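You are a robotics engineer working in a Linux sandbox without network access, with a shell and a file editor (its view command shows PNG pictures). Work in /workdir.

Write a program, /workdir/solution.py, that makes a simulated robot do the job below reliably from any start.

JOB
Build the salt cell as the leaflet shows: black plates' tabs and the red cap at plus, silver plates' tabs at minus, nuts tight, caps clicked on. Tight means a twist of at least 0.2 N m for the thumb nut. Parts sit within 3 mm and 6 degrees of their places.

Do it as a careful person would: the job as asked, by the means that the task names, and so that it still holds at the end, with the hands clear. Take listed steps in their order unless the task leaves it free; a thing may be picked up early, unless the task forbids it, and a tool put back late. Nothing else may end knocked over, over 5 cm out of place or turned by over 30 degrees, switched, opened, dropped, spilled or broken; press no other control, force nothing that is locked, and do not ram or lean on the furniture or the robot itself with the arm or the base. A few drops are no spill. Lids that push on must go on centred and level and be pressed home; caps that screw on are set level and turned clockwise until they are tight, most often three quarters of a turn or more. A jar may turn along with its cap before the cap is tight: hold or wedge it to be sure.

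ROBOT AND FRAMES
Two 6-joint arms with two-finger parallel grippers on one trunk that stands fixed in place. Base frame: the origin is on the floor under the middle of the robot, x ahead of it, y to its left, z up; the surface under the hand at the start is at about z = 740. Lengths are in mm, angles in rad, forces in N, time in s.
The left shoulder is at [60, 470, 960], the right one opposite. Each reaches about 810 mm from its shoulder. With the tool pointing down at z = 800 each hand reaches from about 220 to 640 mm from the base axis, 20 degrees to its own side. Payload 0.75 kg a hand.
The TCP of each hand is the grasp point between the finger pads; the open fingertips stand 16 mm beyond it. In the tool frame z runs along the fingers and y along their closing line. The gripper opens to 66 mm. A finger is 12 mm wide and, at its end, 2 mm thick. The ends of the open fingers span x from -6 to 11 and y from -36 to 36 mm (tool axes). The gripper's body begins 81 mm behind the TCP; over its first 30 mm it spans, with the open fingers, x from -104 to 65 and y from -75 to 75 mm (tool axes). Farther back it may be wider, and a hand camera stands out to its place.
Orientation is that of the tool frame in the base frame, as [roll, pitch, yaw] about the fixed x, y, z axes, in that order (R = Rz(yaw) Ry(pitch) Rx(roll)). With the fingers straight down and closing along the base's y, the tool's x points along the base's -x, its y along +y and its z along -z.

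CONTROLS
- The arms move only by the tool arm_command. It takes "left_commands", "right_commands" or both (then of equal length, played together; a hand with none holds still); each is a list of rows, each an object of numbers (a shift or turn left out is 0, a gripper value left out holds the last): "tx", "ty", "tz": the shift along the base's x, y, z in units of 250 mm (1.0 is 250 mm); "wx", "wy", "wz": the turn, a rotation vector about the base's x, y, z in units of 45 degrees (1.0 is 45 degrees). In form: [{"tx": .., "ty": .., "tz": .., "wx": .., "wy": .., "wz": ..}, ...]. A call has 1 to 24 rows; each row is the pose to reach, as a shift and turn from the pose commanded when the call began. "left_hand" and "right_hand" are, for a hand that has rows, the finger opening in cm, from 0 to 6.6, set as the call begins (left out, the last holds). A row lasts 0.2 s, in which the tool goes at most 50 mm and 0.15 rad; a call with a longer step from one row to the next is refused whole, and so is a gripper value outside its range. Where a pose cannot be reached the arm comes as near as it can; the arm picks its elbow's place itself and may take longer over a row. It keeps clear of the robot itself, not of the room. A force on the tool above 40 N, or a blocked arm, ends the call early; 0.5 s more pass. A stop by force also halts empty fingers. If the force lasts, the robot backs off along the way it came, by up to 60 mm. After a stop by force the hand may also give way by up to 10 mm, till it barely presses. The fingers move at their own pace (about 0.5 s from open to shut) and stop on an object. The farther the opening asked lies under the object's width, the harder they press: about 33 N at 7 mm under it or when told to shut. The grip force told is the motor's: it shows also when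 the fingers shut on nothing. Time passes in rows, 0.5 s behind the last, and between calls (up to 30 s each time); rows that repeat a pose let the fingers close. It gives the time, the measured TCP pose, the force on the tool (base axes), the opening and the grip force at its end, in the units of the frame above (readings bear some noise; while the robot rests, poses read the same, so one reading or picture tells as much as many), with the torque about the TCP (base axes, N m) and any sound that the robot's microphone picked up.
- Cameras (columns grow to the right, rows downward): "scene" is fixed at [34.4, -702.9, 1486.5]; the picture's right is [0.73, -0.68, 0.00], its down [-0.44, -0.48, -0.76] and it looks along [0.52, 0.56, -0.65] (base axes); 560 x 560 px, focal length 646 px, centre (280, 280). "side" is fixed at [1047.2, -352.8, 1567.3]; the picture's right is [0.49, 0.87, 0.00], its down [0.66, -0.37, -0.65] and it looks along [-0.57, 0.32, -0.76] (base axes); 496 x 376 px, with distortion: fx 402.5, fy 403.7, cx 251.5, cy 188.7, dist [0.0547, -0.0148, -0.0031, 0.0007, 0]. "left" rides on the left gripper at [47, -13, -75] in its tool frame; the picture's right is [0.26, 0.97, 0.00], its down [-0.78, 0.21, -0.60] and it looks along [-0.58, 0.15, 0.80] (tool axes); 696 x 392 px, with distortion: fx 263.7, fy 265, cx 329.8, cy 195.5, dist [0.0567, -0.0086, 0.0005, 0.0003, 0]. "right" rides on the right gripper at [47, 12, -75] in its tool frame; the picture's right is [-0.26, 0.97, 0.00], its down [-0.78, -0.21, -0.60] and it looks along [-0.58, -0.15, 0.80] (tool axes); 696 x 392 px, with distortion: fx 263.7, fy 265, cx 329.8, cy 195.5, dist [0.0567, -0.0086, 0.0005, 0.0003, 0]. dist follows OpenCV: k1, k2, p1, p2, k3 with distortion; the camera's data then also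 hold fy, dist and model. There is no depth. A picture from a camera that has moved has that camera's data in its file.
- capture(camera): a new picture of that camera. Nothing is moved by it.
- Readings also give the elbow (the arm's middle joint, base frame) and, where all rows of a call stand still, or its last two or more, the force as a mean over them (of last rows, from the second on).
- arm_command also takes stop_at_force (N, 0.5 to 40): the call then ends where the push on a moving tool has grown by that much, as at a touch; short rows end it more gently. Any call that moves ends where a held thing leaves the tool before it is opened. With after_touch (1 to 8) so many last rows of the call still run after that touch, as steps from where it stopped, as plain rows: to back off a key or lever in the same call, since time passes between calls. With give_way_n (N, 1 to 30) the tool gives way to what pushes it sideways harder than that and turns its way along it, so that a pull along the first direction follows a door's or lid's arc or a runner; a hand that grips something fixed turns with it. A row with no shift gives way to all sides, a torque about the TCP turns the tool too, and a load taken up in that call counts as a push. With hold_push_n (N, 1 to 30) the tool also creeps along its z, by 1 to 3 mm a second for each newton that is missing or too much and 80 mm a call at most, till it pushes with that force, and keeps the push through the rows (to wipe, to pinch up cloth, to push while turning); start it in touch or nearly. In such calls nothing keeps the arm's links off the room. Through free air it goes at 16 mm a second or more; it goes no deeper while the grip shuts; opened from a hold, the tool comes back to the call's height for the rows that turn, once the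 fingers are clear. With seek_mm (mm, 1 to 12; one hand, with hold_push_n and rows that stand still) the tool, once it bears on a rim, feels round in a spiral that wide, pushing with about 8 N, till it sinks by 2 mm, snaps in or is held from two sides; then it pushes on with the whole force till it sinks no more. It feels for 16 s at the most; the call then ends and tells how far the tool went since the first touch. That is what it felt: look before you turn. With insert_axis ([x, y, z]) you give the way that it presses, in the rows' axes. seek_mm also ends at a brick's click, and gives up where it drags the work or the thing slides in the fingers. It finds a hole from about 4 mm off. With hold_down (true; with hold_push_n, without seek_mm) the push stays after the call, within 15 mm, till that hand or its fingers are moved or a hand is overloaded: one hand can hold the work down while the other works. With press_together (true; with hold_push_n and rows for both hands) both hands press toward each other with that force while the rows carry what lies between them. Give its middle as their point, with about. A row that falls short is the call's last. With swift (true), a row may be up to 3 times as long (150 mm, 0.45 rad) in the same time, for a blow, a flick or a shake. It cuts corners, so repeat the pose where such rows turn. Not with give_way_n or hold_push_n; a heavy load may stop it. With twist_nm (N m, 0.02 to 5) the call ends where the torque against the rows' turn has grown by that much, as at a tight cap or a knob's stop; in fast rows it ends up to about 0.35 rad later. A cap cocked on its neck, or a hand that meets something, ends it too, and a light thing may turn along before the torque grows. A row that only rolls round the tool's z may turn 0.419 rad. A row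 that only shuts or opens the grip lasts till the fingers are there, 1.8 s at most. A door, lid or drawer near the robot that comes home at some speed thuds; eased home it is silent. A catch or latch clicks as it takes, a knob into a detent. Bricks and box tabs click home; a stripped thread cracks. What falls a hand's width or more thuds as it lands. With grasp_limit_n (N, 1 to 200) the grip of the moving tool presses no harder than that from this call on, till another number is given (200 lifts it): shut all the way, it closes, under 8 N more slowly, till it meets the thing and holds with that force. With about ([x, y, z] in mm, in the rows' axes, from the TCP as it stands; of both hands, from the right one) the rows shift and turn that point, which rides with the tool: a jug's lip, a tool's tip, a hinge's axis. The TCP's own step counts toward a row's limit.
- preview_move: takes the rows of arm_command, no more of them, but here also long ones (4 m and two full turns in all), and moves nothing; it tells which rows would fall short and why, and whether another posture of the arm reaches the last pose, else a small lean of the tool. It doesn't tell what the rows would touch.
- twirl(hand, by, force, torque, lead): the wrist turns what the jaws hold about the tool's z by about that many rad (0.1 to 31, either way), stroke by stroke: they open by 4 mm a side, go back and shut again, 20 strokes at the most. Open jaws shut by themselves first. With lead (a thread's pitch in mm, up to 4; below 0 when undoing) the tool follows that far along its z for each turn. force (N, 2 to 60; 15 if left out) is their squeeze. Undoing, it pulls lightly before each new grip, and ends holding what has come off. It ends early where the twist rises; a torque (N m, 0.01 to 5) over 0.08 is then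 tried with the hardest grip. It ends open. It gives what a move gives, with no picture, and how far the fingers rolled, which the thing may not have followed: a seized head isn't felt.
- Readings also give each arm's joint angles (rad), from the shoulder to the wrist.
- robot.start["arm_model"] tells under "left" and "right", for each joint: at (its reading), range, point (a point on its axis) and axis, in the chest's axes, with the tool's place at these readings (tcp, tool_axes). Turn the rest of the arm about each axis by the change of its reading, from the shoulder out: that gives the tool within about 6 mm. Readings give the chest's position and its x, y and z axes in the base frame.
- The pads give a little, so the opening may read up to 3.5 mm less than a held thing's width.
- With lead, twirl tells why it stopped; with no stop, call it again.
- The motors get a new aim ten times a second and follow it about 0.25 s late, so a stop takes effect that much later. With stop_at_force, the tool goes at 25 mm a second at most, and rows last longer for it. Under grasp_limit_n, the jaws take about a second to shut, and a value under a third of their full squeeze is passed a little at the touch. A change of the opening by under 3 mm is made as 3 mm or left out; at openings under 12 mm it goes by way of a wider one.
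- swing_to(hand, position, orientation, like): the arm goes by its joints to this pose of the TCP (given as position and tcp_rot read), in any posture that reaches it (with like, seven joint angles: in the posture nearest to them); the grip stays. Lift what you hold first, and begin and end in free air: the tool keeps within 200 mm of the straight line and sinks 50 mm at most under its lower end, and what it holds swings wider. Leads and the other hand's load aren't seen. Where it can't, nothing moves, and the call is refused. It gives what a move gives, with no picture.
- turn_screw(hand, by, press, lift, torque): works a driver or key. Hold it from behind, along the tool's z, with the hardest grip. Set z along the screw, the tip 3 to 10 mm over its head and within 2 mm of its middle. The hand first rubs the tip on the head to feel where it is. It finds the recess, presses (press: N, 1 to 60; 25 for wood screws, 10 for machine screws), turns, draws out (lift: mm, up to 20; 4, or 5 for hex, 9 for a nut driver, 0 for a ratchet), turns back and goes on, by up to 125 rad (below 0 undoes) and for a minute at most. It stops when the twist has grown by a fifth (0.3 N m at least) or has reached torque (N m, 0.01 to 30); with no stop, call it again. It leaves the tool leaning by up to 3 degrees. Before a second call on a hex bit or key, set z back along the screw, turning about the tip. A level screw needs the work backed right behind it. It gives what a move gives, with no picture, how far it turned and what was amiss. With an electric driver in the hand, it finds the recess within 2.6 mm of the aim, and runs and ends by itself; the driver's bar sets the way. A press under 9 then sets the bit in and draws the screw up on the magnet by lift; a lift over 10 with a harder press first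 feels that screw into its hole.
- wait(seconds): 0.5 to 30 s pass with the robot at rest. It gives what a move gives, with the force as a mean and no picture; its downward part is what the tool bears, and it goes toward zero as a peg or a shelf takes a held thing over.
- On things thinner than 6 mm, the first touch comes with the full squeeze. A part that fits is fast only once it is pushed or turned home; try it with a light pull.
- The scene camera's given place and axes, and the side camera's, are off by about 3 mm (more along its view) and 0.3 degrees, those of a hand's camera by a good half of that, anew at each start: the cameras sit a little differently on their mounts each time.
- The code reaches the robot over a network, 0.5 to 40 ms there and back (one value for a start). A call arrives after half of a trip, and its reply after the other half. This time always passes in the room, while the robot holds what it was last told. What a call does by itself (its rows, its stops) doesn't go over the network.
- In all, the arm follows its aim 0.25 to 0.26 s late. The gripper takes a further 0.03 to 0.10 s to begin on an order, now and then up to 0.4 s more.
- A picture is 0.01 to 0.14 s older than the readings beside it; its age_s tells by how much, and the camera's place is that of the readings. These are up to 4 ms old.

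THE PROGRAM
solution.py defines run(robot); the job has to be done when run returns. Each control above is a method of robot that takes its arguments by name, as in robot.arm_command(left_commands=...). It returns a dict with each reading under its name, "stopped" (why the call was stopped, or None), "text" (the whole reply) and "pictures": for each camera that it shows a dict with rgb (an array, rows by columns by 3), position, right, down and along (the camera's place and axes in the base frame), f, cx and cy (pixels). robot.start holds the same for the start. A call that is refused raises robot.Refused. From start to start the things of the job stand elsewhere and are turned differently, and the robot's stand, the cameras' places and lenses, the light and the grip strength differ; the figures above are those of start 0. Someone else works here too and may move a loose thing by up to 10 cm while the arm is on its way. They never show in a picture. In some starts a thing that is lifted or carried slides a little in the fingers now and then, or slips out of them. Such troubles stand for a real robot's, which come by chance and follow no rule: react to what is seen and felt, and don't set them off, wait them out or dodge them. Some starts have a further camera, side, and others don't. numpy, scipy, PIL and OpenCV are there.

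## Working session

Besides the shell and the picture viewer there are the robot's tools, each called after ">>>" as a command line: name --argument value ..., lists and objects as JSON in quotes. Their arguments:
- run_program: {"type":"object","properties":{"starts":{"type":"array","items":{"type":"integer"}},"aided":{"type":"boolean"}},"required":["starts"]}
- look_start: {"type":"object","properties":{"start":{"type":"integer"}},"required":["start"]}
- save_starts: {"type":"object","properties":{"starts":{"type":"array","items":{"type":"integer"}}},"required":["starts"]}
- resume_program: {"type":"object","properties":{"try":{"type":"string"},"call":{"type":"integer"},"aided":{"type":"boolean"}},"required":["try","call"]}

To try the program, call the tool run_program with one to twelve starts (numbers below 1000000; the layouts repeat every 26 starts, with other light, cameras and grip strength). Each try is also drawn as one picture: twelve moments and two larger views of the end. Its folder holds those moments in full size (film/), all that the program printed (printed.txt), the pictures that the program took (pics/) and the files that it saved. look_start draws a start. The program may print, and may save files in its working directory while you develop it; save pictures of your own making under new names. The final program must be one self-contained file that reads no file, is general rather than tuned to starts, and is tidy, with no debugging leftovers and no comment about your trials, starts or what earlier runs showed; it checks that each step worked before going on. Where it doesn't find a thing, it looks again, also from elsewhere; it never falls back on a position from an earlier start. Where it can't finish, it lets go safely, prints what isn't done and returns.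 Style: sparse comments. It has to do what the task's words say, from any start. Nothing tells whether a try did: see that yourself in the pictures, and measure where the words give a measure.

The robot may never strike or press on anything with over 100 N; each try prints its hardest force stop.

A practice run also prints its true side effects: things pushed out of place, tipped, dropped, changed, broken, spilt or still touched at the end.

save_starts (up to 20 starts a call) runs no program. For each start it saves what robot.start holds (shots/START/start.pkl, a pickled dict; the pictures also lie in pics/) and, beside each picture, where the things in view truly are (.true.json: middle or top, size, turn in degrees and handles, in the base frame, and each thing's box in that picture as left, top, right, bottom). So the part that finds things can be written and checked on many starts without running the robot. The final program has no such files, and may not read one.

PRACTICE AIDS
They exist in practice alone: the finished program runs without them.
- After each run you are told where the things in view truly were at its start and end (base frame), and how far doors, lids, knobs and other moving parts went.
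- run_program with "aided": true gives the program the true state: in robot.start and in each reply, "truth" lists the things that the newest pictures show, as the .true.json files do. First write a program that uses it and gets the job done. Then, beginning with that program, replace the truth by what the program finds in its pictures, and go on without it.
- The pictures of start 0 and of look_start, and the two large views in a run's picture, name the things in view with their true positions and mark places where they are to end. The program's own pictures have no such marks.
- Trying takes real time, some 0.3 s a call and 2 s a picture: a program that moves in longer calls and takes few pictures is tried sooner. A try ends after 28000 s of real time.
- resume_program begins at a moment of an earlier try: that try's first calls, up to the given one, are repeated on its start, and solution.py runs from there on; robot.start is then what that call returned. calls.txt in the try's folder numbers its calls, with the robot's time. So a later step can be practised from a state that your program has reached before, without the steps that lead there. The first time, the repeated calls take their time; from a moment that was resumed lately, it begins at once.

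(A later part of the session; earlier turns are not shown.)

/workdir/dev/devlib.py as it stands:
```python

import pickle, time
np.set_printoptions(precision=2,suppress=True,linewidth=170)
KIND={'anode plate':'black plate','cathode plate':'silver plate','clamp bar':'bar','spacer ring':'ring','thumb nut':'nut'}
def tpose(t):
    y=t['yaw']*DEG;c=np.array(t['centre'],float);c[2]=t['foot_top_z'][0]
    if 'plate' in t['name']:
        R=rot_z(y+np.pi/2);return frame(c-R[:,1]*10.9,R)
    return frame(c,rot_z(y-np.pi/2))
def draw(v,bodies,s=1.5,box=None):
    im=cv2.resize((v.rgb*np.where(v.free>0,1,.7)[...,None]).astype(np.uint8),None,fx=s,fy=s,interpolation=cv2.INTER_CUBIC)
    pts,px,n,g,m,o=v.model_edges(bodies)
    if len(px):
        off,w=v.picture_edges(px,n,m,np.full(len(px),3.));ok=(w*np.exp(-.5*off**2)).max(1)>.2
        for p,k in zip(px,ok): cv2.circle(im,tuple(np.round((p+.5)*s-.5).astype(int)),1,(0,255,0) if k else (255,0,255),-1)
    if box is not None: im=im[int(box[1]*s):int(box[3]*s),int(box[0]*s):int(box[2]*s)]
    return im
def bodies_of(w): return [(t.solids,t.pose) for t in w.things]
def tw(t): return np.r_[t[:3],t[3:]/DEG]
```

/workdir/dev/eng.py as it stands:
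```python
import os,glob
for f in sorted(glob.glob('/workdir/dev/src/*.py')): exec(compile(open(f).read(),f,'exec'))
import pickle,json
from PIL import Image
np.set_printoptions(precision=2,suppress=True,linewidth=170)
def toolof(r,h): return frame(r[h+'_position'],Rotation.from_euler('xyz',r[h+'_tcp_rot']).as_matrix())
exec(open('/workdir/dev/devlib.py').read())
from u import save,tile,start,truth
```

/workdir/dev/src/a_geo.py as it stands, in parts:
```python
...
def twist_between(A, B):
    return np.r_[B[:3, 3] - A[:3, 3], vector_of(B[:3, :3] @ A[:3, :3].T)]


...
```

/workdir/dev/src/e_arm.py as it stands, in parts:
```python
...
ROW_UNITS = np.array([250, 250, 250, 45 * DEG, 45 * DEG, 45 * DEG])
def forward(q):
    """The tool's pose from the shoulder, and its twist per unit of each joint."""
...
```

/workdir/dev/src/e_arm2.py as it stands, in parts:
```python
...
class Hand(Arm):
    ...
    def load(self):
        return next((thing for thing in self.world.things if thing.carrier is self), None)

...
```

```bash
cd /workdir/dev; cat > t12.py <<'E'
from eng import *
np.set_printoptions(precision=1,suppress=True,linewidth=200,formatter={'float':lambda x:'%5.1f'%x})
L=pickle.load(open('/workdir/runs/008_start0/log.pkl','rb'))
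for S in (L[:36],):
  q0=S[0][0];Tq=[]
  for qm,way,aim,r,true,F in S:
    print(''.join('+' if x>0 else '-' for x in way),'want',(qm-q0)*1e3,' read-want',(r-qm)*1e3,' true-read',(true-r)*1e3,F)
E
python t12.py
```

```text
+++++- want [  0.0   0.0   0.0   0.0   0.0   0.0]  read-want [  0.5   0.3   9.1  -4.8  -5.5   2.5]  true-read [ -0.3  -0.6  -0.1   0.1  -1.5   1.6] [4.3, 3.6, 4.5]
+++++- want [  2.6   0.6   2.3   0.9   2.7  -1.9]  read-want [  0.8   2.7   7.8  -0.8  -7.2   1.4]  true-read [  0.1  -0.3   1.1  -0.5  -1.1   0.7] [-2.3, -4.9, 3.9]
+++++- want [  3.9   2.1   2.9   1.7   4.8  -4.0]  read-want [  1.6   1.1   9.2  -1.6  -9.4   3.5]  true-read [ -1.2  -0.5   0.6  -0.4  -1.1   0.6] [5.3, 4.4, 4.4]
--++-+ want [  1.7   0.7   3.7   4.1   3.0  -2.7]  read-want [ -7.2   2.6   8.4  12.1 -10.6  -4.8]  true-read [ -0.2  -0.5   0.6  -0.1  -1.0   0.1] [9.7, 9.8, -6.9]
--++-+ want [ -0.0  -2.1   6.6   5.4   1.1  -1.4]  read-want [ -6.5   2.3   5.6  13.7 -17.6 -10.1]  true-read [ -0.8  -1.4   0.7   0.3  -0.9   0.6] [16.9, 18.2, -6.0]
--++-+ want [ -2.0  -3.4   8.0   8.2   0.0   0.7]  read-want [ -4.5   3.7   4.1  11.0 -18.6 -12.2]  true-read [ -1.3  -1.7   0.9   1.2   0.4  -0.1] [16.7, 17.1, -7.1]
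++--+- want [ -0.7  -2.5   6.4   5.7   1.1   0.0]  read-want [ -2.8   0.8   7.7  -5.5 -15.6  -0.5]  true-read [ -0.6  -0.7  -0.1   1.2  -0.7  -0.0] [0.4, -1.4, 2.9]
++--+- want [  0.8  -1.5   5.7   3.7   2.3  -2.1]  read-want [ -0.4   1.8   8.4  -6.6 -14.9   1.7]  true-read [ -1.4  -1.2  -0.1   0.7  -1.0   0.1] [-8.3, -9.1, 3.1]
++--+- want [  1.8   1.3   4.3   3.0   4.4  -5.0]  read-want [ -1.3   1.9   7.9  -5.8 -16.0   4.5]  true-read [ -1.1  -0.4   1.3  -0.2  -0.7   0.8] [-13.2, -13.5, 3.1]
-+---- want [ -1.1   3.0   1.9   1.2   2.6  -7.4]  read-want [ -0.5   5.3   1.3   2.9 -10.1 -11.1]  true-read [ -1.8  -0.5   1.1  -0.5  -0.6   1.3] [-17.6, -17.5, 2.5]
-+---- want [ -2.6   5.3  -0.4  -1.6   1.8  -9.7]  read-want [ -0.9   5.0   2.5  -7.2 -11.3   0.3]  true-read [  0.2  -0.9   1.3  -0.3  -1.1   1.4] [-12.6, -11.9, 3.9]
-+---- want [ -5.4   8.2  -0.9  -4.3  -1.1 -12.6]  read-want [ -1.1   6.0   3.1  -4.6 -13.4   1.1]  true-read [ -0.9  -2.2   1.1  -0.3  -1.6   2.0] [-12.8, -10.4, 4.5]
++++-+ want [ -2.9  11.0   0.2  -2.4  -2.7  -9.8]  read-want [ -2.6   3.2   2.9  -0.4 -13.8   2.3]  true-read [  0.2  -1.4   1.8  -0.3  -1.8   1.3] [4.8, 4.1, 5.9]
++++-+ want [ -2.3  13.4   2.3  -1.8  -5.0  -9.3]  read-want [ -1.2   1.9   6.9  -3.0 -16.5   9.8]  true-read [ -0.1  -0.8   0.5  -0.7  -1.9   0.9] [4.8, 4.2, 5.1]
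++++-+ want [  0.1  15.2   5.1  -1.2  -7.7  -8.6]  read-want [ -3.6   4.1   5.0  15.3 -15.9  -7.9]  true-read [  0.0  -0.6   0.8  -0.3  -1.3   0.7] [-3.5, -4.5, 4.8]
--+-++ want [ -2.6  14.1   5.9  -2.4  -5.7  -6.7]  read-want [ -2.9   7.2   3.2   0.6   0.1  -4.8]  true-read [ -1.2  -2.0   1.0   0.8  -0.5   1.2] [-0.6, -1.4, -7.9]
--+-++ want [ -5.1  12.2   7.1  -3.9  -3.1  -4.7]  read-want [ -3.4   7.1   2.0   2.1  -1.4  -8.8]  true-read [ -1.4  -1.0   0.8   1.2  -0.5   1.2] [7.0, 7.4, -7.4]
--+-++ want [ -8.0  10.8   9.0  -5.9  -0.5  -3.8]  read-want [ -0.5   3.5   1.1  -5.9  -4.0   4.3]  true-read [ -1.7  -0.9   1.2  -0.6  -0.7   1.7] [19.2, 19.6, -6.9]
++-+-+ want [ -7.5  12.2   8.3  -3.8  -1.7  -1.5]  read-want [  2.0   3.1   1.8  -8.1 -16.8  16.0]  true-read [ -0.2  -0.6   1.8  -0.3  -0.9   2.3] [-6.2, -7.2, 3.8]
++-+-+ want [ -4.7  13.0   5.7  -3.1  -3.2   0.0]  read-want [ -0.9   4.3   4.5  -3.7 -15.4   9.5]  true-read [  0.6  -1.6   2.0  -1.6  -1.3   3.5] [-11.5, -11.9, 4.9]
++-+-+ want [ -2.9  15.9   3.2  -1.9  -4.3   2.7]  read-want [ -0.6   1.3   6.9  -5.0 -14.2   6.8]  true-read [  0.0  -1.3   1.9  -1.1  -1.4   3.2] [-11.9, -12.4, 4.1]
---++- want [ -5.6  13.4   1.0   1.0  -1.5   0.3]  read-want [ -0.9  -6.1   9.1   6.1 -10.0  -4.8]  true-read [ -1.0  -1.3   1.6  -1.2  -1.9   2.3] [8.0, 9.4, -8.8]
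---++- want [ -8.3  12.3   0.2   3.2   0.8  -0.6]  read-want [ -2.2  -9.0   9.0   8.0 -12.3 -10.9]  true-read [ -0.8  -0.9   2.6  -0.7  -1.7   2.1] [4.5, 5.0, -8.0]
---++- want [ -9.8   9.5  -1.7   5.2   1.8  -2.4]  read-want [ -0.7  -6.2  10.9  -3.0  -9.3   1.9]  true-read [ -1.1  -1.1   2.3  -1.2  -2.9   2.6] [-0.8, -1.3, -7.2]
+-+--+ want [ -6.8   7.5  -0.4   4.2  -0.4  -1.4]  read-want [ -1.7  -4.3   7.6  -0.0 -12.1   0.9]  true-read [ -1.5  -1.4   2.2  -1.0  -2.3   2.4] [12.5, 13.0, -5.8]
+-+--+ want [ -4.9   5.5   2.5   3.5  -2.2   0.9]  read-want [ -3.6  -4.3   4.6   1.7 -10.4  -1.4]  true-read [ -0.2   0.2   2.3  -2.5  -2.5   5.8] [8.1, 7.9, -6.8]
+-+--+ want [ -3.9   4.1   3.1   1.2  -2.9   2.4]  read-want [ -2.6  -2.8   4.0   4.0  -9.6  -2.9]  true-read [  0.2  -0.3   2.4  -3.2  -2.6   6.1] [6.9, 6.5, -6.9]
--+--- want [ -4.6   3.4   5.8  -0.9  -4.6   1.5]  read-want [ -1.9  -3.1   1.3   3.1  -7.9 -13.0]  true-read [ -0.5  -0.6   2.8  -4.6  -2.8   5.7] [1.7, 1.3, -5.3]
--+--- want [ -6.8   2.1   8.1  -2.5  -6.4  -1.0]  read-want [ -1.7  -1.8   1.0  -2.3 -10.1  -8.5]  true-read [ -0.3  -1.3   2.5  -3.6  -2.2   4.8] [18.2, 18.2, -5.4]
--+--- want [ -7.5   0.1   9.1  -5.1  -8.1  -3.9]  read-want [ -1.0   0.1   1.0   0.2  -8.4  -5.6]  true-read [ -0.3  -1.7   2.1  -3.8  -2.2   4.8] [15.4, 15.3, -5.1]
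++-+++ want [ -5.4   2.9   8.4  -2.5  -6.7  -2.6]  read-want [  3.9   5.3  -5.3   2.6   2.1   5.1]  true-read [ -0.3  -0.8   3.2  -2.6  -1.5   3.4] [-14.9, -14.3, 2.8]
++-+++ want [ -2.4   5.4   6.7  -0.9  -4.0  -1.9]  read-want [  2.9   4.9  -3.6  -1.9  -0.6   9.4]  true-read [ -0.6  -0.5   2.4  -1.7  -1.0   3.2] [-11.5, -12.5, 4.6]
++-+++ want [ -0.2   7.9   4.2   0.4  -1.5  -0.8]  read-want [  1.6   6.4  -2.1   1.8  -3.1   1.3]  true-read [ -0.2  -0.9   1.9  -1.0  -1.1   3.0] [-16.1, -14.2, 3.1]
-----+ want [ -2.5   5.2   3.4  -1.9  -4.0   2.1]  read-want [ -1.0   7.1  -7.2   0.0  -3.5  -2.6]  true-read [  0.0  -1.1   2.4  -0.5  -1.4   2.6] [-0.6, 1.3, -8.2]
-----+ want [ -5.1   3.7   0.4  -4.8  -5.8   4.5]  read-want [ -1.4   3.6  -4.3  -4.0 -12.7  -2.0]  true-read [ -0.7  -1.5   2.3  -0.2  -0.8   2.9] [9.2, 10.6, -7.6]
-----+ want [ -7.9   2.0  -2.2  -7.1  -7.0   6.9]  read-want [ -2.6   5.3  -2.6   2.2 -11.5  -4.4]  true-read [ -0.2  -1.8   1.7  -0.5  -0.7   2.7] [-0.3, 0.7, -9.2]
```

```bash
cd /workdir/dev; cat > t12.py <<'E'
from eng import *
np.set_printoptions(precision=1,suppress=True,linewidth=200,formatter={'float':lambda x:'%5.1f'%x})
L=pickle.load(open('/workdir/runs/008_start0/log.pkl','rb'))
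U=np.array([1,1,1,1e3,1e3,1e3])
for S in (L[:36],L[36:]):
  prev=None;E=[];RD=[]
  for qm,way,aim,r,true,F in S:
    e=twist_between(forward(aim)[0],forward(aim+r-qm)[0])*U
    if prev is not None:
        row=twist_between(forward(prev)[0],forward(aim)[0]);rd=(np.round(row/ROW_UNITS,2)*ROW_UNITS-row)*U
        if S[0] is L[36]: print('row',row*U,' err',e,' d',e-pe,' round',rd)
        E.append(np.r_[e,e-pe,row*U,rd])
    prev,pe=aim,e
  E=np.array(E);print('std',E[:,:6].std(0),'dstd',E[:,6:12].std(0));print('corr round',np.array([np.corrcoef(E[:,6+i],E[:,18+i])[0,1] for i in range(6)])*10,'corr row',np.array([np.corrcoef(E[:,6+i],E[:,12+i])[0,1] for i in range(6)])*10)
E
python t12.py; python - <<'E'
import pickle
L=pickle.load(open('/workdir/runs/006_start7/log.pkl','rb'))
print([l for l in L if l['kind']=='move'][30]['r']['text'])
E
```

```text
std [  1.0   1.1   2.2   5.0   4.5   3.8] dstd [  0.9   1.2   1.5   5.5   4.3   4.0]
corr round [ -1.8  -0.0   1.1   2.5  -2.5   0.5] corr row [  3.8   0.3   0.7  -0.1  -0.0   1.2]
row [ -1.7   1.1  -1.6  -0.1   5.0  -0.9]  err [ -0.9   1.4  -2.6   0.2   3.6   2.2]  d [  0.3   0.1  -0.8  -0.7  -1.4   0.2]  round [ -0.8  -1.1  -0.9   0.1   2.9   0.9]
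row [ -1.8   0.2  -2.7  -2.4   6.0  -0.3]  err [ -1.8   1.2  -4.9   2.5  14.5  -0.1]  d [ -0.9  -0.2  -2.3   2.3  10.9  -2.3]  round [ -0.7  -0.2   0.2   2.4   1.8   0.3]
row [ 12.1   2.8  37.1  35.0 -68.4   8.4]  err [  1.1   0.3  -4.8  -1.5   1.6   6.7]  d [  2.9  -0.9   0.1  -4.0 -12.9   6.7]  round [  0.4  -0.3   0.4  -3.6  -2.3  -0.6]
row [  1.4  -1.0   1.3  -0.0  -4.3  -0.0]  err [  2.1  -0.1  -3.4   0.4   0.2   4.8]  d [  1.0  -0.4   1.4   1.9  -1.4  -1.9]  round [  1.1   1.0   1.2   0.0  -3.6   0.0]
row [  1.6  -1.1   1.4   0.6  -3.6  -0.1]  err [  2.1   1.1  -2.2   0.1  -7.0   8.5]  d [  0.0   1.3   1.2  -0.4  -7.2   3.7]  round [  0.9   1.1   1.1  -0.6   3.6   0.1]
row [ -3.7  -5.0  -5.1 -15.8  17.6  -2.8]  err [  1.5  -1.1  -2.0  -1.7  -3.9   7.9]  d [ -0.6  -2.2   0.2  -1.7   3.1  -0.6]  round [  1.2  -0.0   0.1   0.1  -1.9   2.8]
row [ -0.1  -1.4   0.6  -2.9   0.7   0.3]  err [  0.9  -1.7  -2.5  -1.5  -2.3   7.3]  d [ -0.7  -0.6  -0.6   0.2   1.6  -0.5]  round [  0.1  -1.1  -0.6   2.9  -0.7  -0.3]
row [ -0.1  -1.2  -0.1  -4.1   0.2   0.7]  err [  0.7  -1.7  -2.7  -4.4  -1.5   7.1]  d [ -0.1   0.0  -0.1  -2.9   0.8  -0.2]  round [  0.1   1.2   0.1  -3.8  -0.2  -0.7]
row [ -2.0   6.3 -23.2  -0.4  24.9  -2.4]  err [  0.4   1.6  -1.2   7.4   0.9  -1.2]  d [ -0.4   3.3   1.5  11.8   2.4  -8.4]  round [ -0.5   1.2   0.7   0.4  -1.4   2.4]
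row [ -0.2   1.1  -0.7   2.6   1.1  -0.8]  err [  0.6   2.0  -1.7   5.6  -0.0  -0.2]  d [  0.3   0.5  -0.5  -1.8  -0.9   1.0]  round [  0.2  -1.1   0.7  -2.6  -1.1   0.8]
row [ -0.3   1.4  -0.5   2.4  -0.7   1.3]  err [  0.3   3.2  -2.4   5.3   1.1  -2.0]  d [ -0.3   1.2  -0.7  -0.3   1.2  -1.8]  round [  0.3   1.1   0.5  -2.4   0.7  -1.3]
row [  2.9   1.5  30.8  10.4 -41.2  12.3]  err [  0.6   2.1  -3.0  -2.5   4.6  10.9]  d [  0.3  -1.1  -0.6  -7.8   3.5  12.9]  round [ -0.4   1.0  -0.8  -2.6   2.0   3.5]
row [ -0.4   1.2   1.0  -1.7  -2.3   5.1]  err [  1.3   1.1  -1.4  -1.5   1.4   8.0]  d [  0.7  -0.9   1.6   1.0  -3.2  -2.9]  round [  0.4  -1.2  -1.0   1.7   2.3   2.7]
row [  0.2   0.1   0.8  -3.1  -2.6   3.6]  err [  0.8   2.3  -1.5  -2.9  -1.5   7.6]  d [ -0.5   1.1  -0.1  -1.4  -2.9  -0.5]  round [ -0.2  -0.1  -0.8   3.1   2.6  -3.6]
row [ -1.7  -5.5 -30.3 -16.6  47.8 -21.5]  err [  1.4   2.0   0.4   6.8  -3.1   0.0]  d [  0.6  -0.2   2.0   9.7  -1.7  -7.5]  round [ -0.8   0.5   0.3   0.9  -0.7  -2.0]
row [  0.7  -0.7   0.1   1.0   1.0  -4.2]  err [  0.4   1.3  -1.2   4.4   1.7  -1.1]  d [ -0.9  -0.7  -1.6  -2.5   4.8  -1.2]  round [ -0.7   0.7  -0.1  -1.0  -1.0  -3.6]
row [  0.3  -1.1  -1.4   0.4   3.8  -5.1]  err [  0.4   2.7   0.3   8.1  -2.9  -1.9]  d [ -0.0   1.4   1.5   3.7  -4.6  -0.8]  round [ -0.3   1.1  -1.1  -0.4  -3.8  -2.8]
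row [  0.7   4.1  26.2  21.8 -42.7  10.8]  err [  1.5   1.8  -0.7   3.6  -7.0   2.0]  d [  1.1  -0.9  -1.0  -4.5  -4.1   4.0]  round [ -0.7   0.9  -1.2   1.8   3.4  -2.9]
row [ -0.5   0.7   1.1   0.4  -2.4   1.8]  err [  0.9   1.8  -2.6   2.0  -3.0   2.2]  d [ -0.6  -0.1  -1.8  -1.6   4.0   0.2]  round [  0.5  -0.7  -1.1  -0.4   2.4  -1.8]
row [ -0.7   1.0   1.0   1.3  -2.3   1.5]  err [  1.0   1.0  -3.7  -0.1   0.9   0.3]  d [  0.1  -0.8  -1.1  -2.1   3.9  -1.9]  round [  0.7  -1.0  -1.0  -1.3   2.3  -1.5]
row [ -5.7  -4.4 -31.8 -43.8  47.4   7.5]  err [  0.0   2.0  -2.0  -0.8  -2.7   4.8]  d [ -1.0   1.1   1.7  -0.7  -3.6   4.5]  round [  0.7  -0.6  -0.7  -3.3  -0.3   0.4]
row [ -1.2   0.2  -2.0  -4.3   3.8   2.5]  err [  0.2   1.4  -3.2  -1.5  -1.0   8.0]  d [  0.2  -0.6  -1.2  -0.7   1.6   3.2]  round [  1.2  -0.2  -0.5  -3.5  -3.8  -2.5]
row [ -1.1  -0.6  -2.4  -5.5   4.0   2.0]  err [  0.4   1.2  -2.9   0.2  -0.3   5.5]  d [  0.1  -0.2   0.3   1.7   0.7  -2.5]  round [  1.1   0.6  -0.1  -2.4   3.9  -2.0]
row [  9.9   4.4  35.7  53.7 -53.0  -7.5]  err [  3.0   2.8   1.4   7.1  -3.9   6.3]  d [  2.7   1.5   4.3   6.9  -3.6   0.7]  round [  0.1   0.6  -0.7   1.3  -2.0  -0.3]
row [  1.3  -0.1   2.1   3.5  -4.2   0.8]  err [  3.4   2.8   1.0  11.5  -4.6   4.6]  d [  0.3   0.0  -0.4   4.4  -0.6  -1.6]  round [  1.2   0.1   0.4  -3.5  -3.6  -0.8]
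row [  0.9   0.1   2.0   5.4  -3.4  -0.7]  err [  2.5   2.9   0.2   6.7  -2.6   7.7]  d [ -0.9   0.1  -0.8  -4.8   1.9   3.1]  round [ -0.9  -0.1   0.5   2.5   3.4   0.7]
row [ -6.8  -9.0 -36.2 -55.5  53.5   1.9]  err [  0.2  -1.9  -5.1  -3.8   6.0   4.8]  d [ -2.2  -4.7  -5.3 -10.6   8.7  -3.0]  round [ -0.7  -1.0   1.2   0.6   1.5  -1.9]
row [ -0.2  -1.5  -2.1  -4.8   3.6   0.2]  err [  0.3  -1.7  -3.5  -6.8   1.7   6.7]  d [  0.1   0.2   1.5  -2.9  -4.3   1.9]  round [  0.2  -1.0  -0.4  -3.0  -3.6  -0.2]
row [ -0.2  -1.3  -0.9  -4.9   1.8   0.7]  err [ -0.1  -0.9  -4.5  -4.2   3.2   5.9]  d [ -0.5   0.8  -1.0   2.6   1.5  -0.7]  round [  0.2  -1.2   0.9  -2.9  -1.8  -0.7]
row [  1.7   8.4  29.2  47.8 -38.4  -5.0]  err [  0.1  -0.6  -1.9   2.8   3.9  -1.6]  d [  0.3   0.3   2.6   7.0   0.8  -7.5]  round [  0.8  -0.9   0.8  -0.7  -0.9  -2.9]
row [ -1.1   1.6   0.2   3.1  -0.1   1.8]  err [  0.3   0.7   0.3   5.7  -1.7  -3.0]  d [  0.2   1.2   2.2   2.8  -5.6  -1.4]  round [  1.1   0.9  -0.2  -3.1   0.1  -1.8]
row [ -0.7   0.9   0.7   4.0   0.2  -0.7]  err [ -0.3   0.7  -1.6  10.0   3.3  -4.5]  d [ -0.6   0.0  -1.9   4.3   5.0  -1.5]  round [  0.7  -0.9  -0.7   3.8  -0.2   0.7]
row [  0.6  -5.2 -25.4 -24.9  37.0 -11.6]  err [ -0.9   0.3  -1.6   6.4   8.1  -6.3]  d [ -0.6  -0.4   0.0  -3.7   4.8  -1.8]  round [ -0.6   0.2   0.4   1.3   2.3   3.8]
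row [  0.2  -0.4   0.0  -0.0   1.5  -2.2]  err [  0.3  -0.6  -2.1   5.7   7.3  -7.6]  d [  1.2  -0.9  -0.6  -0.6  -0.8  -1.2]  round [ -0.2   0.4  -0.0   0.0  -1.5   2.2]
row [  0.3  -0.6  -0.8   0.5   2.2  -3.3]  err [ -0.0   0.0  -1.4   5.3   5.1  -4.3]  d [ -0.3   0.6   0.8  -0.5  -2.2   3.3]  round [ -0.3   0.6   0.8  -0.5  -2.2   3.3]
std [  1.0   1.4   1.6   4.5   4.4   4.8] dstd [  1.0   1.3   1.7   4.5   4.5   3.9]
corr round [  1.9   3.3  -0.4   1.3   2.2   2.1] corr row [  8.0   5.2   2.3   3.2   4.1   6.2]
t: 55.1
left_position: [299.5, 480.7, 1004.6]
left_tcp_rot: [-3.135, -0.013, 3.14]
left_contact_force: [1.4, -0.3, 0.0]
left_ft_torque: [0.02, -0.01, 0.03]
left_gripper_width: 65.8
left_finger_force: 0.0
left_joint angles: [-0.051, -0.368, 0.0, 2.131, 0.007, 1.393, -0.054]
left_elbow: [8.0, 467.0, 1260.9]
right_position: [570.2, -455.1, 930.1]
right_tcp_rot: [3.141, -0.124, -0.63]
right_contact_force: [-2.1, 0.7, -10.2]
right_ft_torque: [-0.05, -0.44, 0.01]
right_gripper_width: 65.8
right_finger_force: 0.2
right_joint angles: [0.059, 0.511, 0.0, 1.276, -0.084, 1.26, -2.431]
right_elbow: [257.9, -458.0, 1193.0]
right joints allow a turn about the tool's z of: [5.411, -0.524]
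chest position: [-0.0, 0.1, 960.1]
chest axes: [[1.0, 0.0, 0.0], [0.0, 1.0, 0.0], [0.0, 0.0, 1.0]]
```

```bash
cd /workdir; ls; ls dev dev/src; wc -l dev/src/*; cat dev/src/a_geo.py dev/src/b_shape.py
```

```text
__pycache__
dev
pics
runs
shots
solution.py
start0
v
dev:
an2.py
an3.py
an4.py
an5.py
an6.py
an7.py
an8.py
ba0.pkl
ba0.py
ba1.pkl
ba1.py
ba2.py
det.pkl
devlib.py
devrun.py
e2.py
e3.py
eng.py
hid.py
hid2.py
hp.py
kin0.py
lay.py
mk.sh
old
pnp0.py
res.npy
rough.py
src
t1.py
t10.py
t11.py
t12.py
t2.py
t3.py
t4.py
t5.py
t6.py
t7.py
t8.py
t9.py
tile.py
tl.py
u.py
x1.py
x2.py
xh.py
xlib.py

dev/src:
a_geo.py
b_shape.py
c_view.py
d_world.py
e_arm.py
e_arm2.py
f_find.py
   81 dev/src/a_geo.py
  139 dev/src/b_shape.py
  209 dev/src/c_view.py
   85 dev/src/d_world.py
  199 dev/src/e_arm.py
   87 dev/src/e_arm2.py
   73 dev/src/f_find.py
  873 total
"""Builds the salt cell with two soft arms, guided by model fits in the hand cameras' pictures.

Lengths are in mm, poses are 4x4 matrices in the base frame, twists are (shift, turn).
"""
import cv2
import numpy as np
from numpy.linalg import inv, norm
from scipy.spatial.transform import Rotation

TABLE = 740.0
DEG = np.pi / 180
UP = np.array([0.0, 0.0, 1.0])
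TWIST_SCALE = np.array([1, 1, 1, 100, 100, 100])  # weighs a turn by what it does 100 mm away


class Trouble(Exception):
    """A step that did not work out."""


# ---------------------------------------------------------------- geometry

def rot_x(a):
    c, s = np.cos(a), np.sin(a)
    return np.array([[1, 0, 0], [0, c, -s], [0, s, c]])


def rot_y(a):
    c, s = np.cos(a), np.sin(a)
    return np.array([[c, 0, s], [0, 1, 0], [-s, 0, c]])


def rot_z(a):
    c, s = np.cos(a), np.sin(a)
    return np.array([[c, -s, 0], [s, c, 0], [0, 0, 1]])


def rot_of(vector):
    return cv2.Rodrigues(np.array(vector, float))[0]


def vector_of(R):
    return Rotation.from_matrix(R).as_rotvec()


def frame(p=(0, 0, 0), R=np.eye(3)):
    T = np.eye(4)
    T[:3, :3], T[:3, 3] = R, p
    return T


def carry(T, points):
    return np.asarray(points, float) @ T[:3, :3].T + T[:3, 3]


def shifted(T, by):
    return frame(T[:3, 3] + by, T[:3, :3])


def twisted(T, twist):
    return frame(T[:3, 3] + twist[:3], rot_of(twist[3:]) @ T[:3, :3])


def twist_between(A, B):
    return np.r_[B[:3, 3] - A[:3, 3], vector_of(B[:3, :3] @ A[:3, :3].T)]


def heading(v):
    return np.arctan2(v[1], v[0])


def wrapped(a, period=2 * np.pi):
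    return (a + period / 2) % period - period / 2


def unit(v):
    return v / (norm(v, axis=-1, keepdims=True) + 1e-12)


def spread(shift, turn):
    """Covariance of a twist from standard deviations in mm and degrees."""
    return np.diag(np.r_[np.ones(3) * shift, np.ones(3) * turn * DEG] ** 2 + 1e-12)


# ---------------------------------------------------------------- shapes

# Red minus green, blue minus green and log brightness, relative to the table's colour; then their spreads.
COLOURS = {
    'wood': (0.22, -0.24, -0.15, 0.09, 0.10, 0.40),
    'teal': (-0.50, 0.17, -0.35, 0.18, 0.10, 0.50),
    'white': (-0.03, 0.07, 0.25, 0.05, 0.07, 0.22),
    'rod': (-0.03, 0.05, 0.10, 0.08, 0.08, 0.30),
    'brass': (0.12, -0.52, -0.35, 0.16, 0.22, 0.50),
    'black': (-0.04, 0.11, -0.90, 0.10, 0.12, 0.40),
    'silver': (-0.08, 0.14, 0.05, 0.04, 0.05, 0.30),
    'blue': (-0.41, 0.53, -0.05, 0.16, 0.18, 0.45),
    'yellow': (0.14, -0.58, -0.05, 0.10, 0.22, 0.40),
    'red': (0.85, 0.02, -0.45, 0.30, 0.12, 0.45),
    'jet': (0.0, 0.05, -1.30, 0.10, 0.10, 0.45),
}
MATERIALS = list(COLOURS)
PALETTE = np.array([COLOURS[m] for m in MATERIALS])


class Solid:
    """An upright box or cylinder, with upright holes (x, y, radius). Only `edges` are looked for."""

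    def __init__(self, material, x, y, z, rounded=False, holes=(), edges='top side'):
        self.material = MATERIALS.index(material)
        self.lo, self.hi = np.array([x, y, z], float).T
        self.rounded, self.holes, self.edges = rounded, holes, edges
        self.middle = (self.lo + self.hi) / 2
        self.radius = (self.hi[0] - self.lo[0]) / 2

    def hit(self, origin, rays):
        """Distance along each ray to this solid, infinite for a miss."""
        with np.errstate(divide='ignore', invalid='ignore'):
            a, b = (self.lo - origin) / rays, (self.hi - origin) / rays
            near, far = np.minimum(a, b), np.maximum(a, b)
            enter, leave = near.max(1), far.min(1)
            if self.rounded:
                first, last = self._circle(origin, rays, self.middle[:2], self.radius)
                enter, leave = np.maximum(near[:, 2], first), np.minimum(far[:, 2], last)
            for x, y, radius in self.holes:
                first, last = self._circle(origin, rays, (x, y), radius)
                enter = np.where((first < enter) & (enter < last), last, enter)
            return np.where((enter < leave) & (enter > 0), enter, np.inf)

    def distance(self, points):
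        """How far each point lies outside this solid; below zero inside it."""
        beyond = abs(points - self.middle) - (self.hi - self.middle)
        if self.rounded:
            beyond = np.stack([norm((points - self.middle)[..., :2], axis=-1) - self.radius, beyond[..., 2]], -1)
        return norm(np.maximum(beyond, 0), axis=-1) + np.minimum(beyond.max(-1), 0)

    @staticmethod
    def _circle(origin, rays, centre, radius):
        o, d = origin[:2] - centre, rays[:, :2]
        a, b = (d * d).sum(1), d @ o
        root = np.sqrt(b * b - a * (o @ o - radius ** 2))
        return (-b - root) / a, (-b + root) / a

    def outline(self, eye):
        """Rows of point, tangent and a direction that leads off the face, for the edges seen from `eye`."""
        rows = []

        def line(a, b, out):
            count = int(max(2, min(norm(b - a) / 2, 30)))
            for k in (np.arange(count) + 0.5) / count:
                rows.append(np.r_[a + (b - a) * (0.06 + 0.88 * k), unit(b - a), out])

        def circle(x, y, z, radius, sign, count):
            for a in np.arange(count) * 2 * np.pi / count:
                c, s = np.cos(a), np.sin(a)
                rows.append([x + radius * c, y + radius * s, z, -s, c, 0, sign * c, sign * s, 0])

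        above = eye[2] > self.middle[2]
        z0, z1 = (self.lo[2], self.hi[2]) if above else (self.hi[2], self.lo[2])
        if 'top' in self.edges:
            for x, y, radius in self.holes:
                circle(x, y, z1, radius, -1, 20)
        if self.rounded:
            if 'top' in self.edges:
                circle(*self.middle[:2], z1, self.radius, 1, int(12 + 3 * self.radius))
            away = eye[:2] - self.middle[:2]
            if 'side' in self.edges and norm(away) > self.radius:
                for sign in (-1, 1):
                    out = rot_z(heading(away) + sign * np.arccos(self.radius / norm(away)))[:, 0]
                    foot = np.r_[self.middle[:2], 0] + out * self.radius
                    line(foot + z0 * UP, foot + z1 * UP, out)
        else:
            corners = np.array([[x, y, 0] for x, y in zip(
                (self.lo[0], self.hi[0], self.hi[0], self.lo[0]), (self.lo[1], self.lo[1], self.hi[1], self.hi[1]))])
            for a, b in zip(corners, np.roll(corners, -1, 0)):
                out = np.cross(unit(b - a), UP)
                facing = out @ (eye - a) > 0
                if 'top' in self.edges and not (facing and 'foot' in self.edges):
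                    line(a + z1 * UP, b + z1 * UP, out)
                elif facing and 'foot' in self.edges:
                    line(a + z0 * UP, b + z0 * UP, np.sign(z0 - z1) * UP)
        return np.array(rows, float).reshape(-1, 9)


def box(material, x, y, z, **more):
    return Solid(material, x, y, z, **more)


def cylinder(material, x, y, radius, z, **more):
    return Solid(material, (x - radius, x + radius), (y - radius, y + radius), z, rounded=True, **more)


def plate(material, side):
    return [box(material, (-24.9, 24.9), (-65, 64.9), (0, 2), holes=[(0, -40, 3.6), (0, 40, 3.6)], edges='top foot'),
            box(material, sorted((side * 11.2, side * 24.9)), (60, 86.8), (0, 2), edges='top foot')]


# Each frame stands on the thing's underside. The cell's y leads from between the rods to its head, its x to plus.
SIDES = (-1, 1)
ROD_Y, ROD_TOP, BOSS_TOP = 40, 90, 26
POST_X, POST_Y, POST_TOP, HEAD_TOP = 21, 121, 71, 58
SHAPES = {
    'cell': [box('wood', (-59.9, 59.9), (-94.5, 159.8), (0, 8), edges='top foot'),
             box('wood', (-11, 11), (-116.4, 181.7), (0, 8), edges='top foot'),
             box('teal', (-23.9, 23.9), (-70, 95), (8, 19.2), edges='top foot'),
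             box('teal', (-38.9, 38.9), (91.4, 133.2), (8, HEAD_TOP), edges='top'),
             box('wood', (-20, 20), (-79, -71), (8, 18), edges=''),
             *[box('wood', sorted((s * 25, s * 33)), (-67, -37), (8, 18), edges='') for s in SIDES],
             *[box('wood', sorted((s * 40, s * 48)), (96, 128), (8, 18), edges='') for s in SIDES],
             *[box('white', sorted((s * 12.8, s * 29.2)), (93.6, 110), (HEAD_TOP, HEAD_TOP + 0.1), edges='top')
               for s in SIDES],
             *[cylinder('brass', s * POST_X, POST_Y, 2.9, (HEAD_TOP, POST_TOP)) for s in SIDES],
             *[cylinder('teal', 0, s * ROD_Y, 9, (19.2, BOSS_TOP), edges='') for s in SIDES],
             *[cylinder('rod', 0, s * ROD_Y, 3.05, (BOSS_TOP, ROD_TOP)) for s in SIDES]],
    'black plate': plate('black', 1),
    'silver plate': plate('silver', -1),
    'bar': [box('blue', (-14, 14), (-60, 60), (0, 8), holes=[(0, -40, 3.4), (0, 40, 3.4)], edges='top foot')],
    'ring': [cylinder('white', 0, 0, 9.1, (0, 8), holes=[(0, 0, 3.1)], edges='top')],
    'nut': [cylinder('yellow', 0, 0, 13, (0, 15), holes=[(0, 0, 3)], edges='top')],
    'red cap': [cylinder('red', 0, 0, 7, (0, 18))],
    'black cap': [cylinder('jet', 0, 0, 7, (0, 18))],
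}
```

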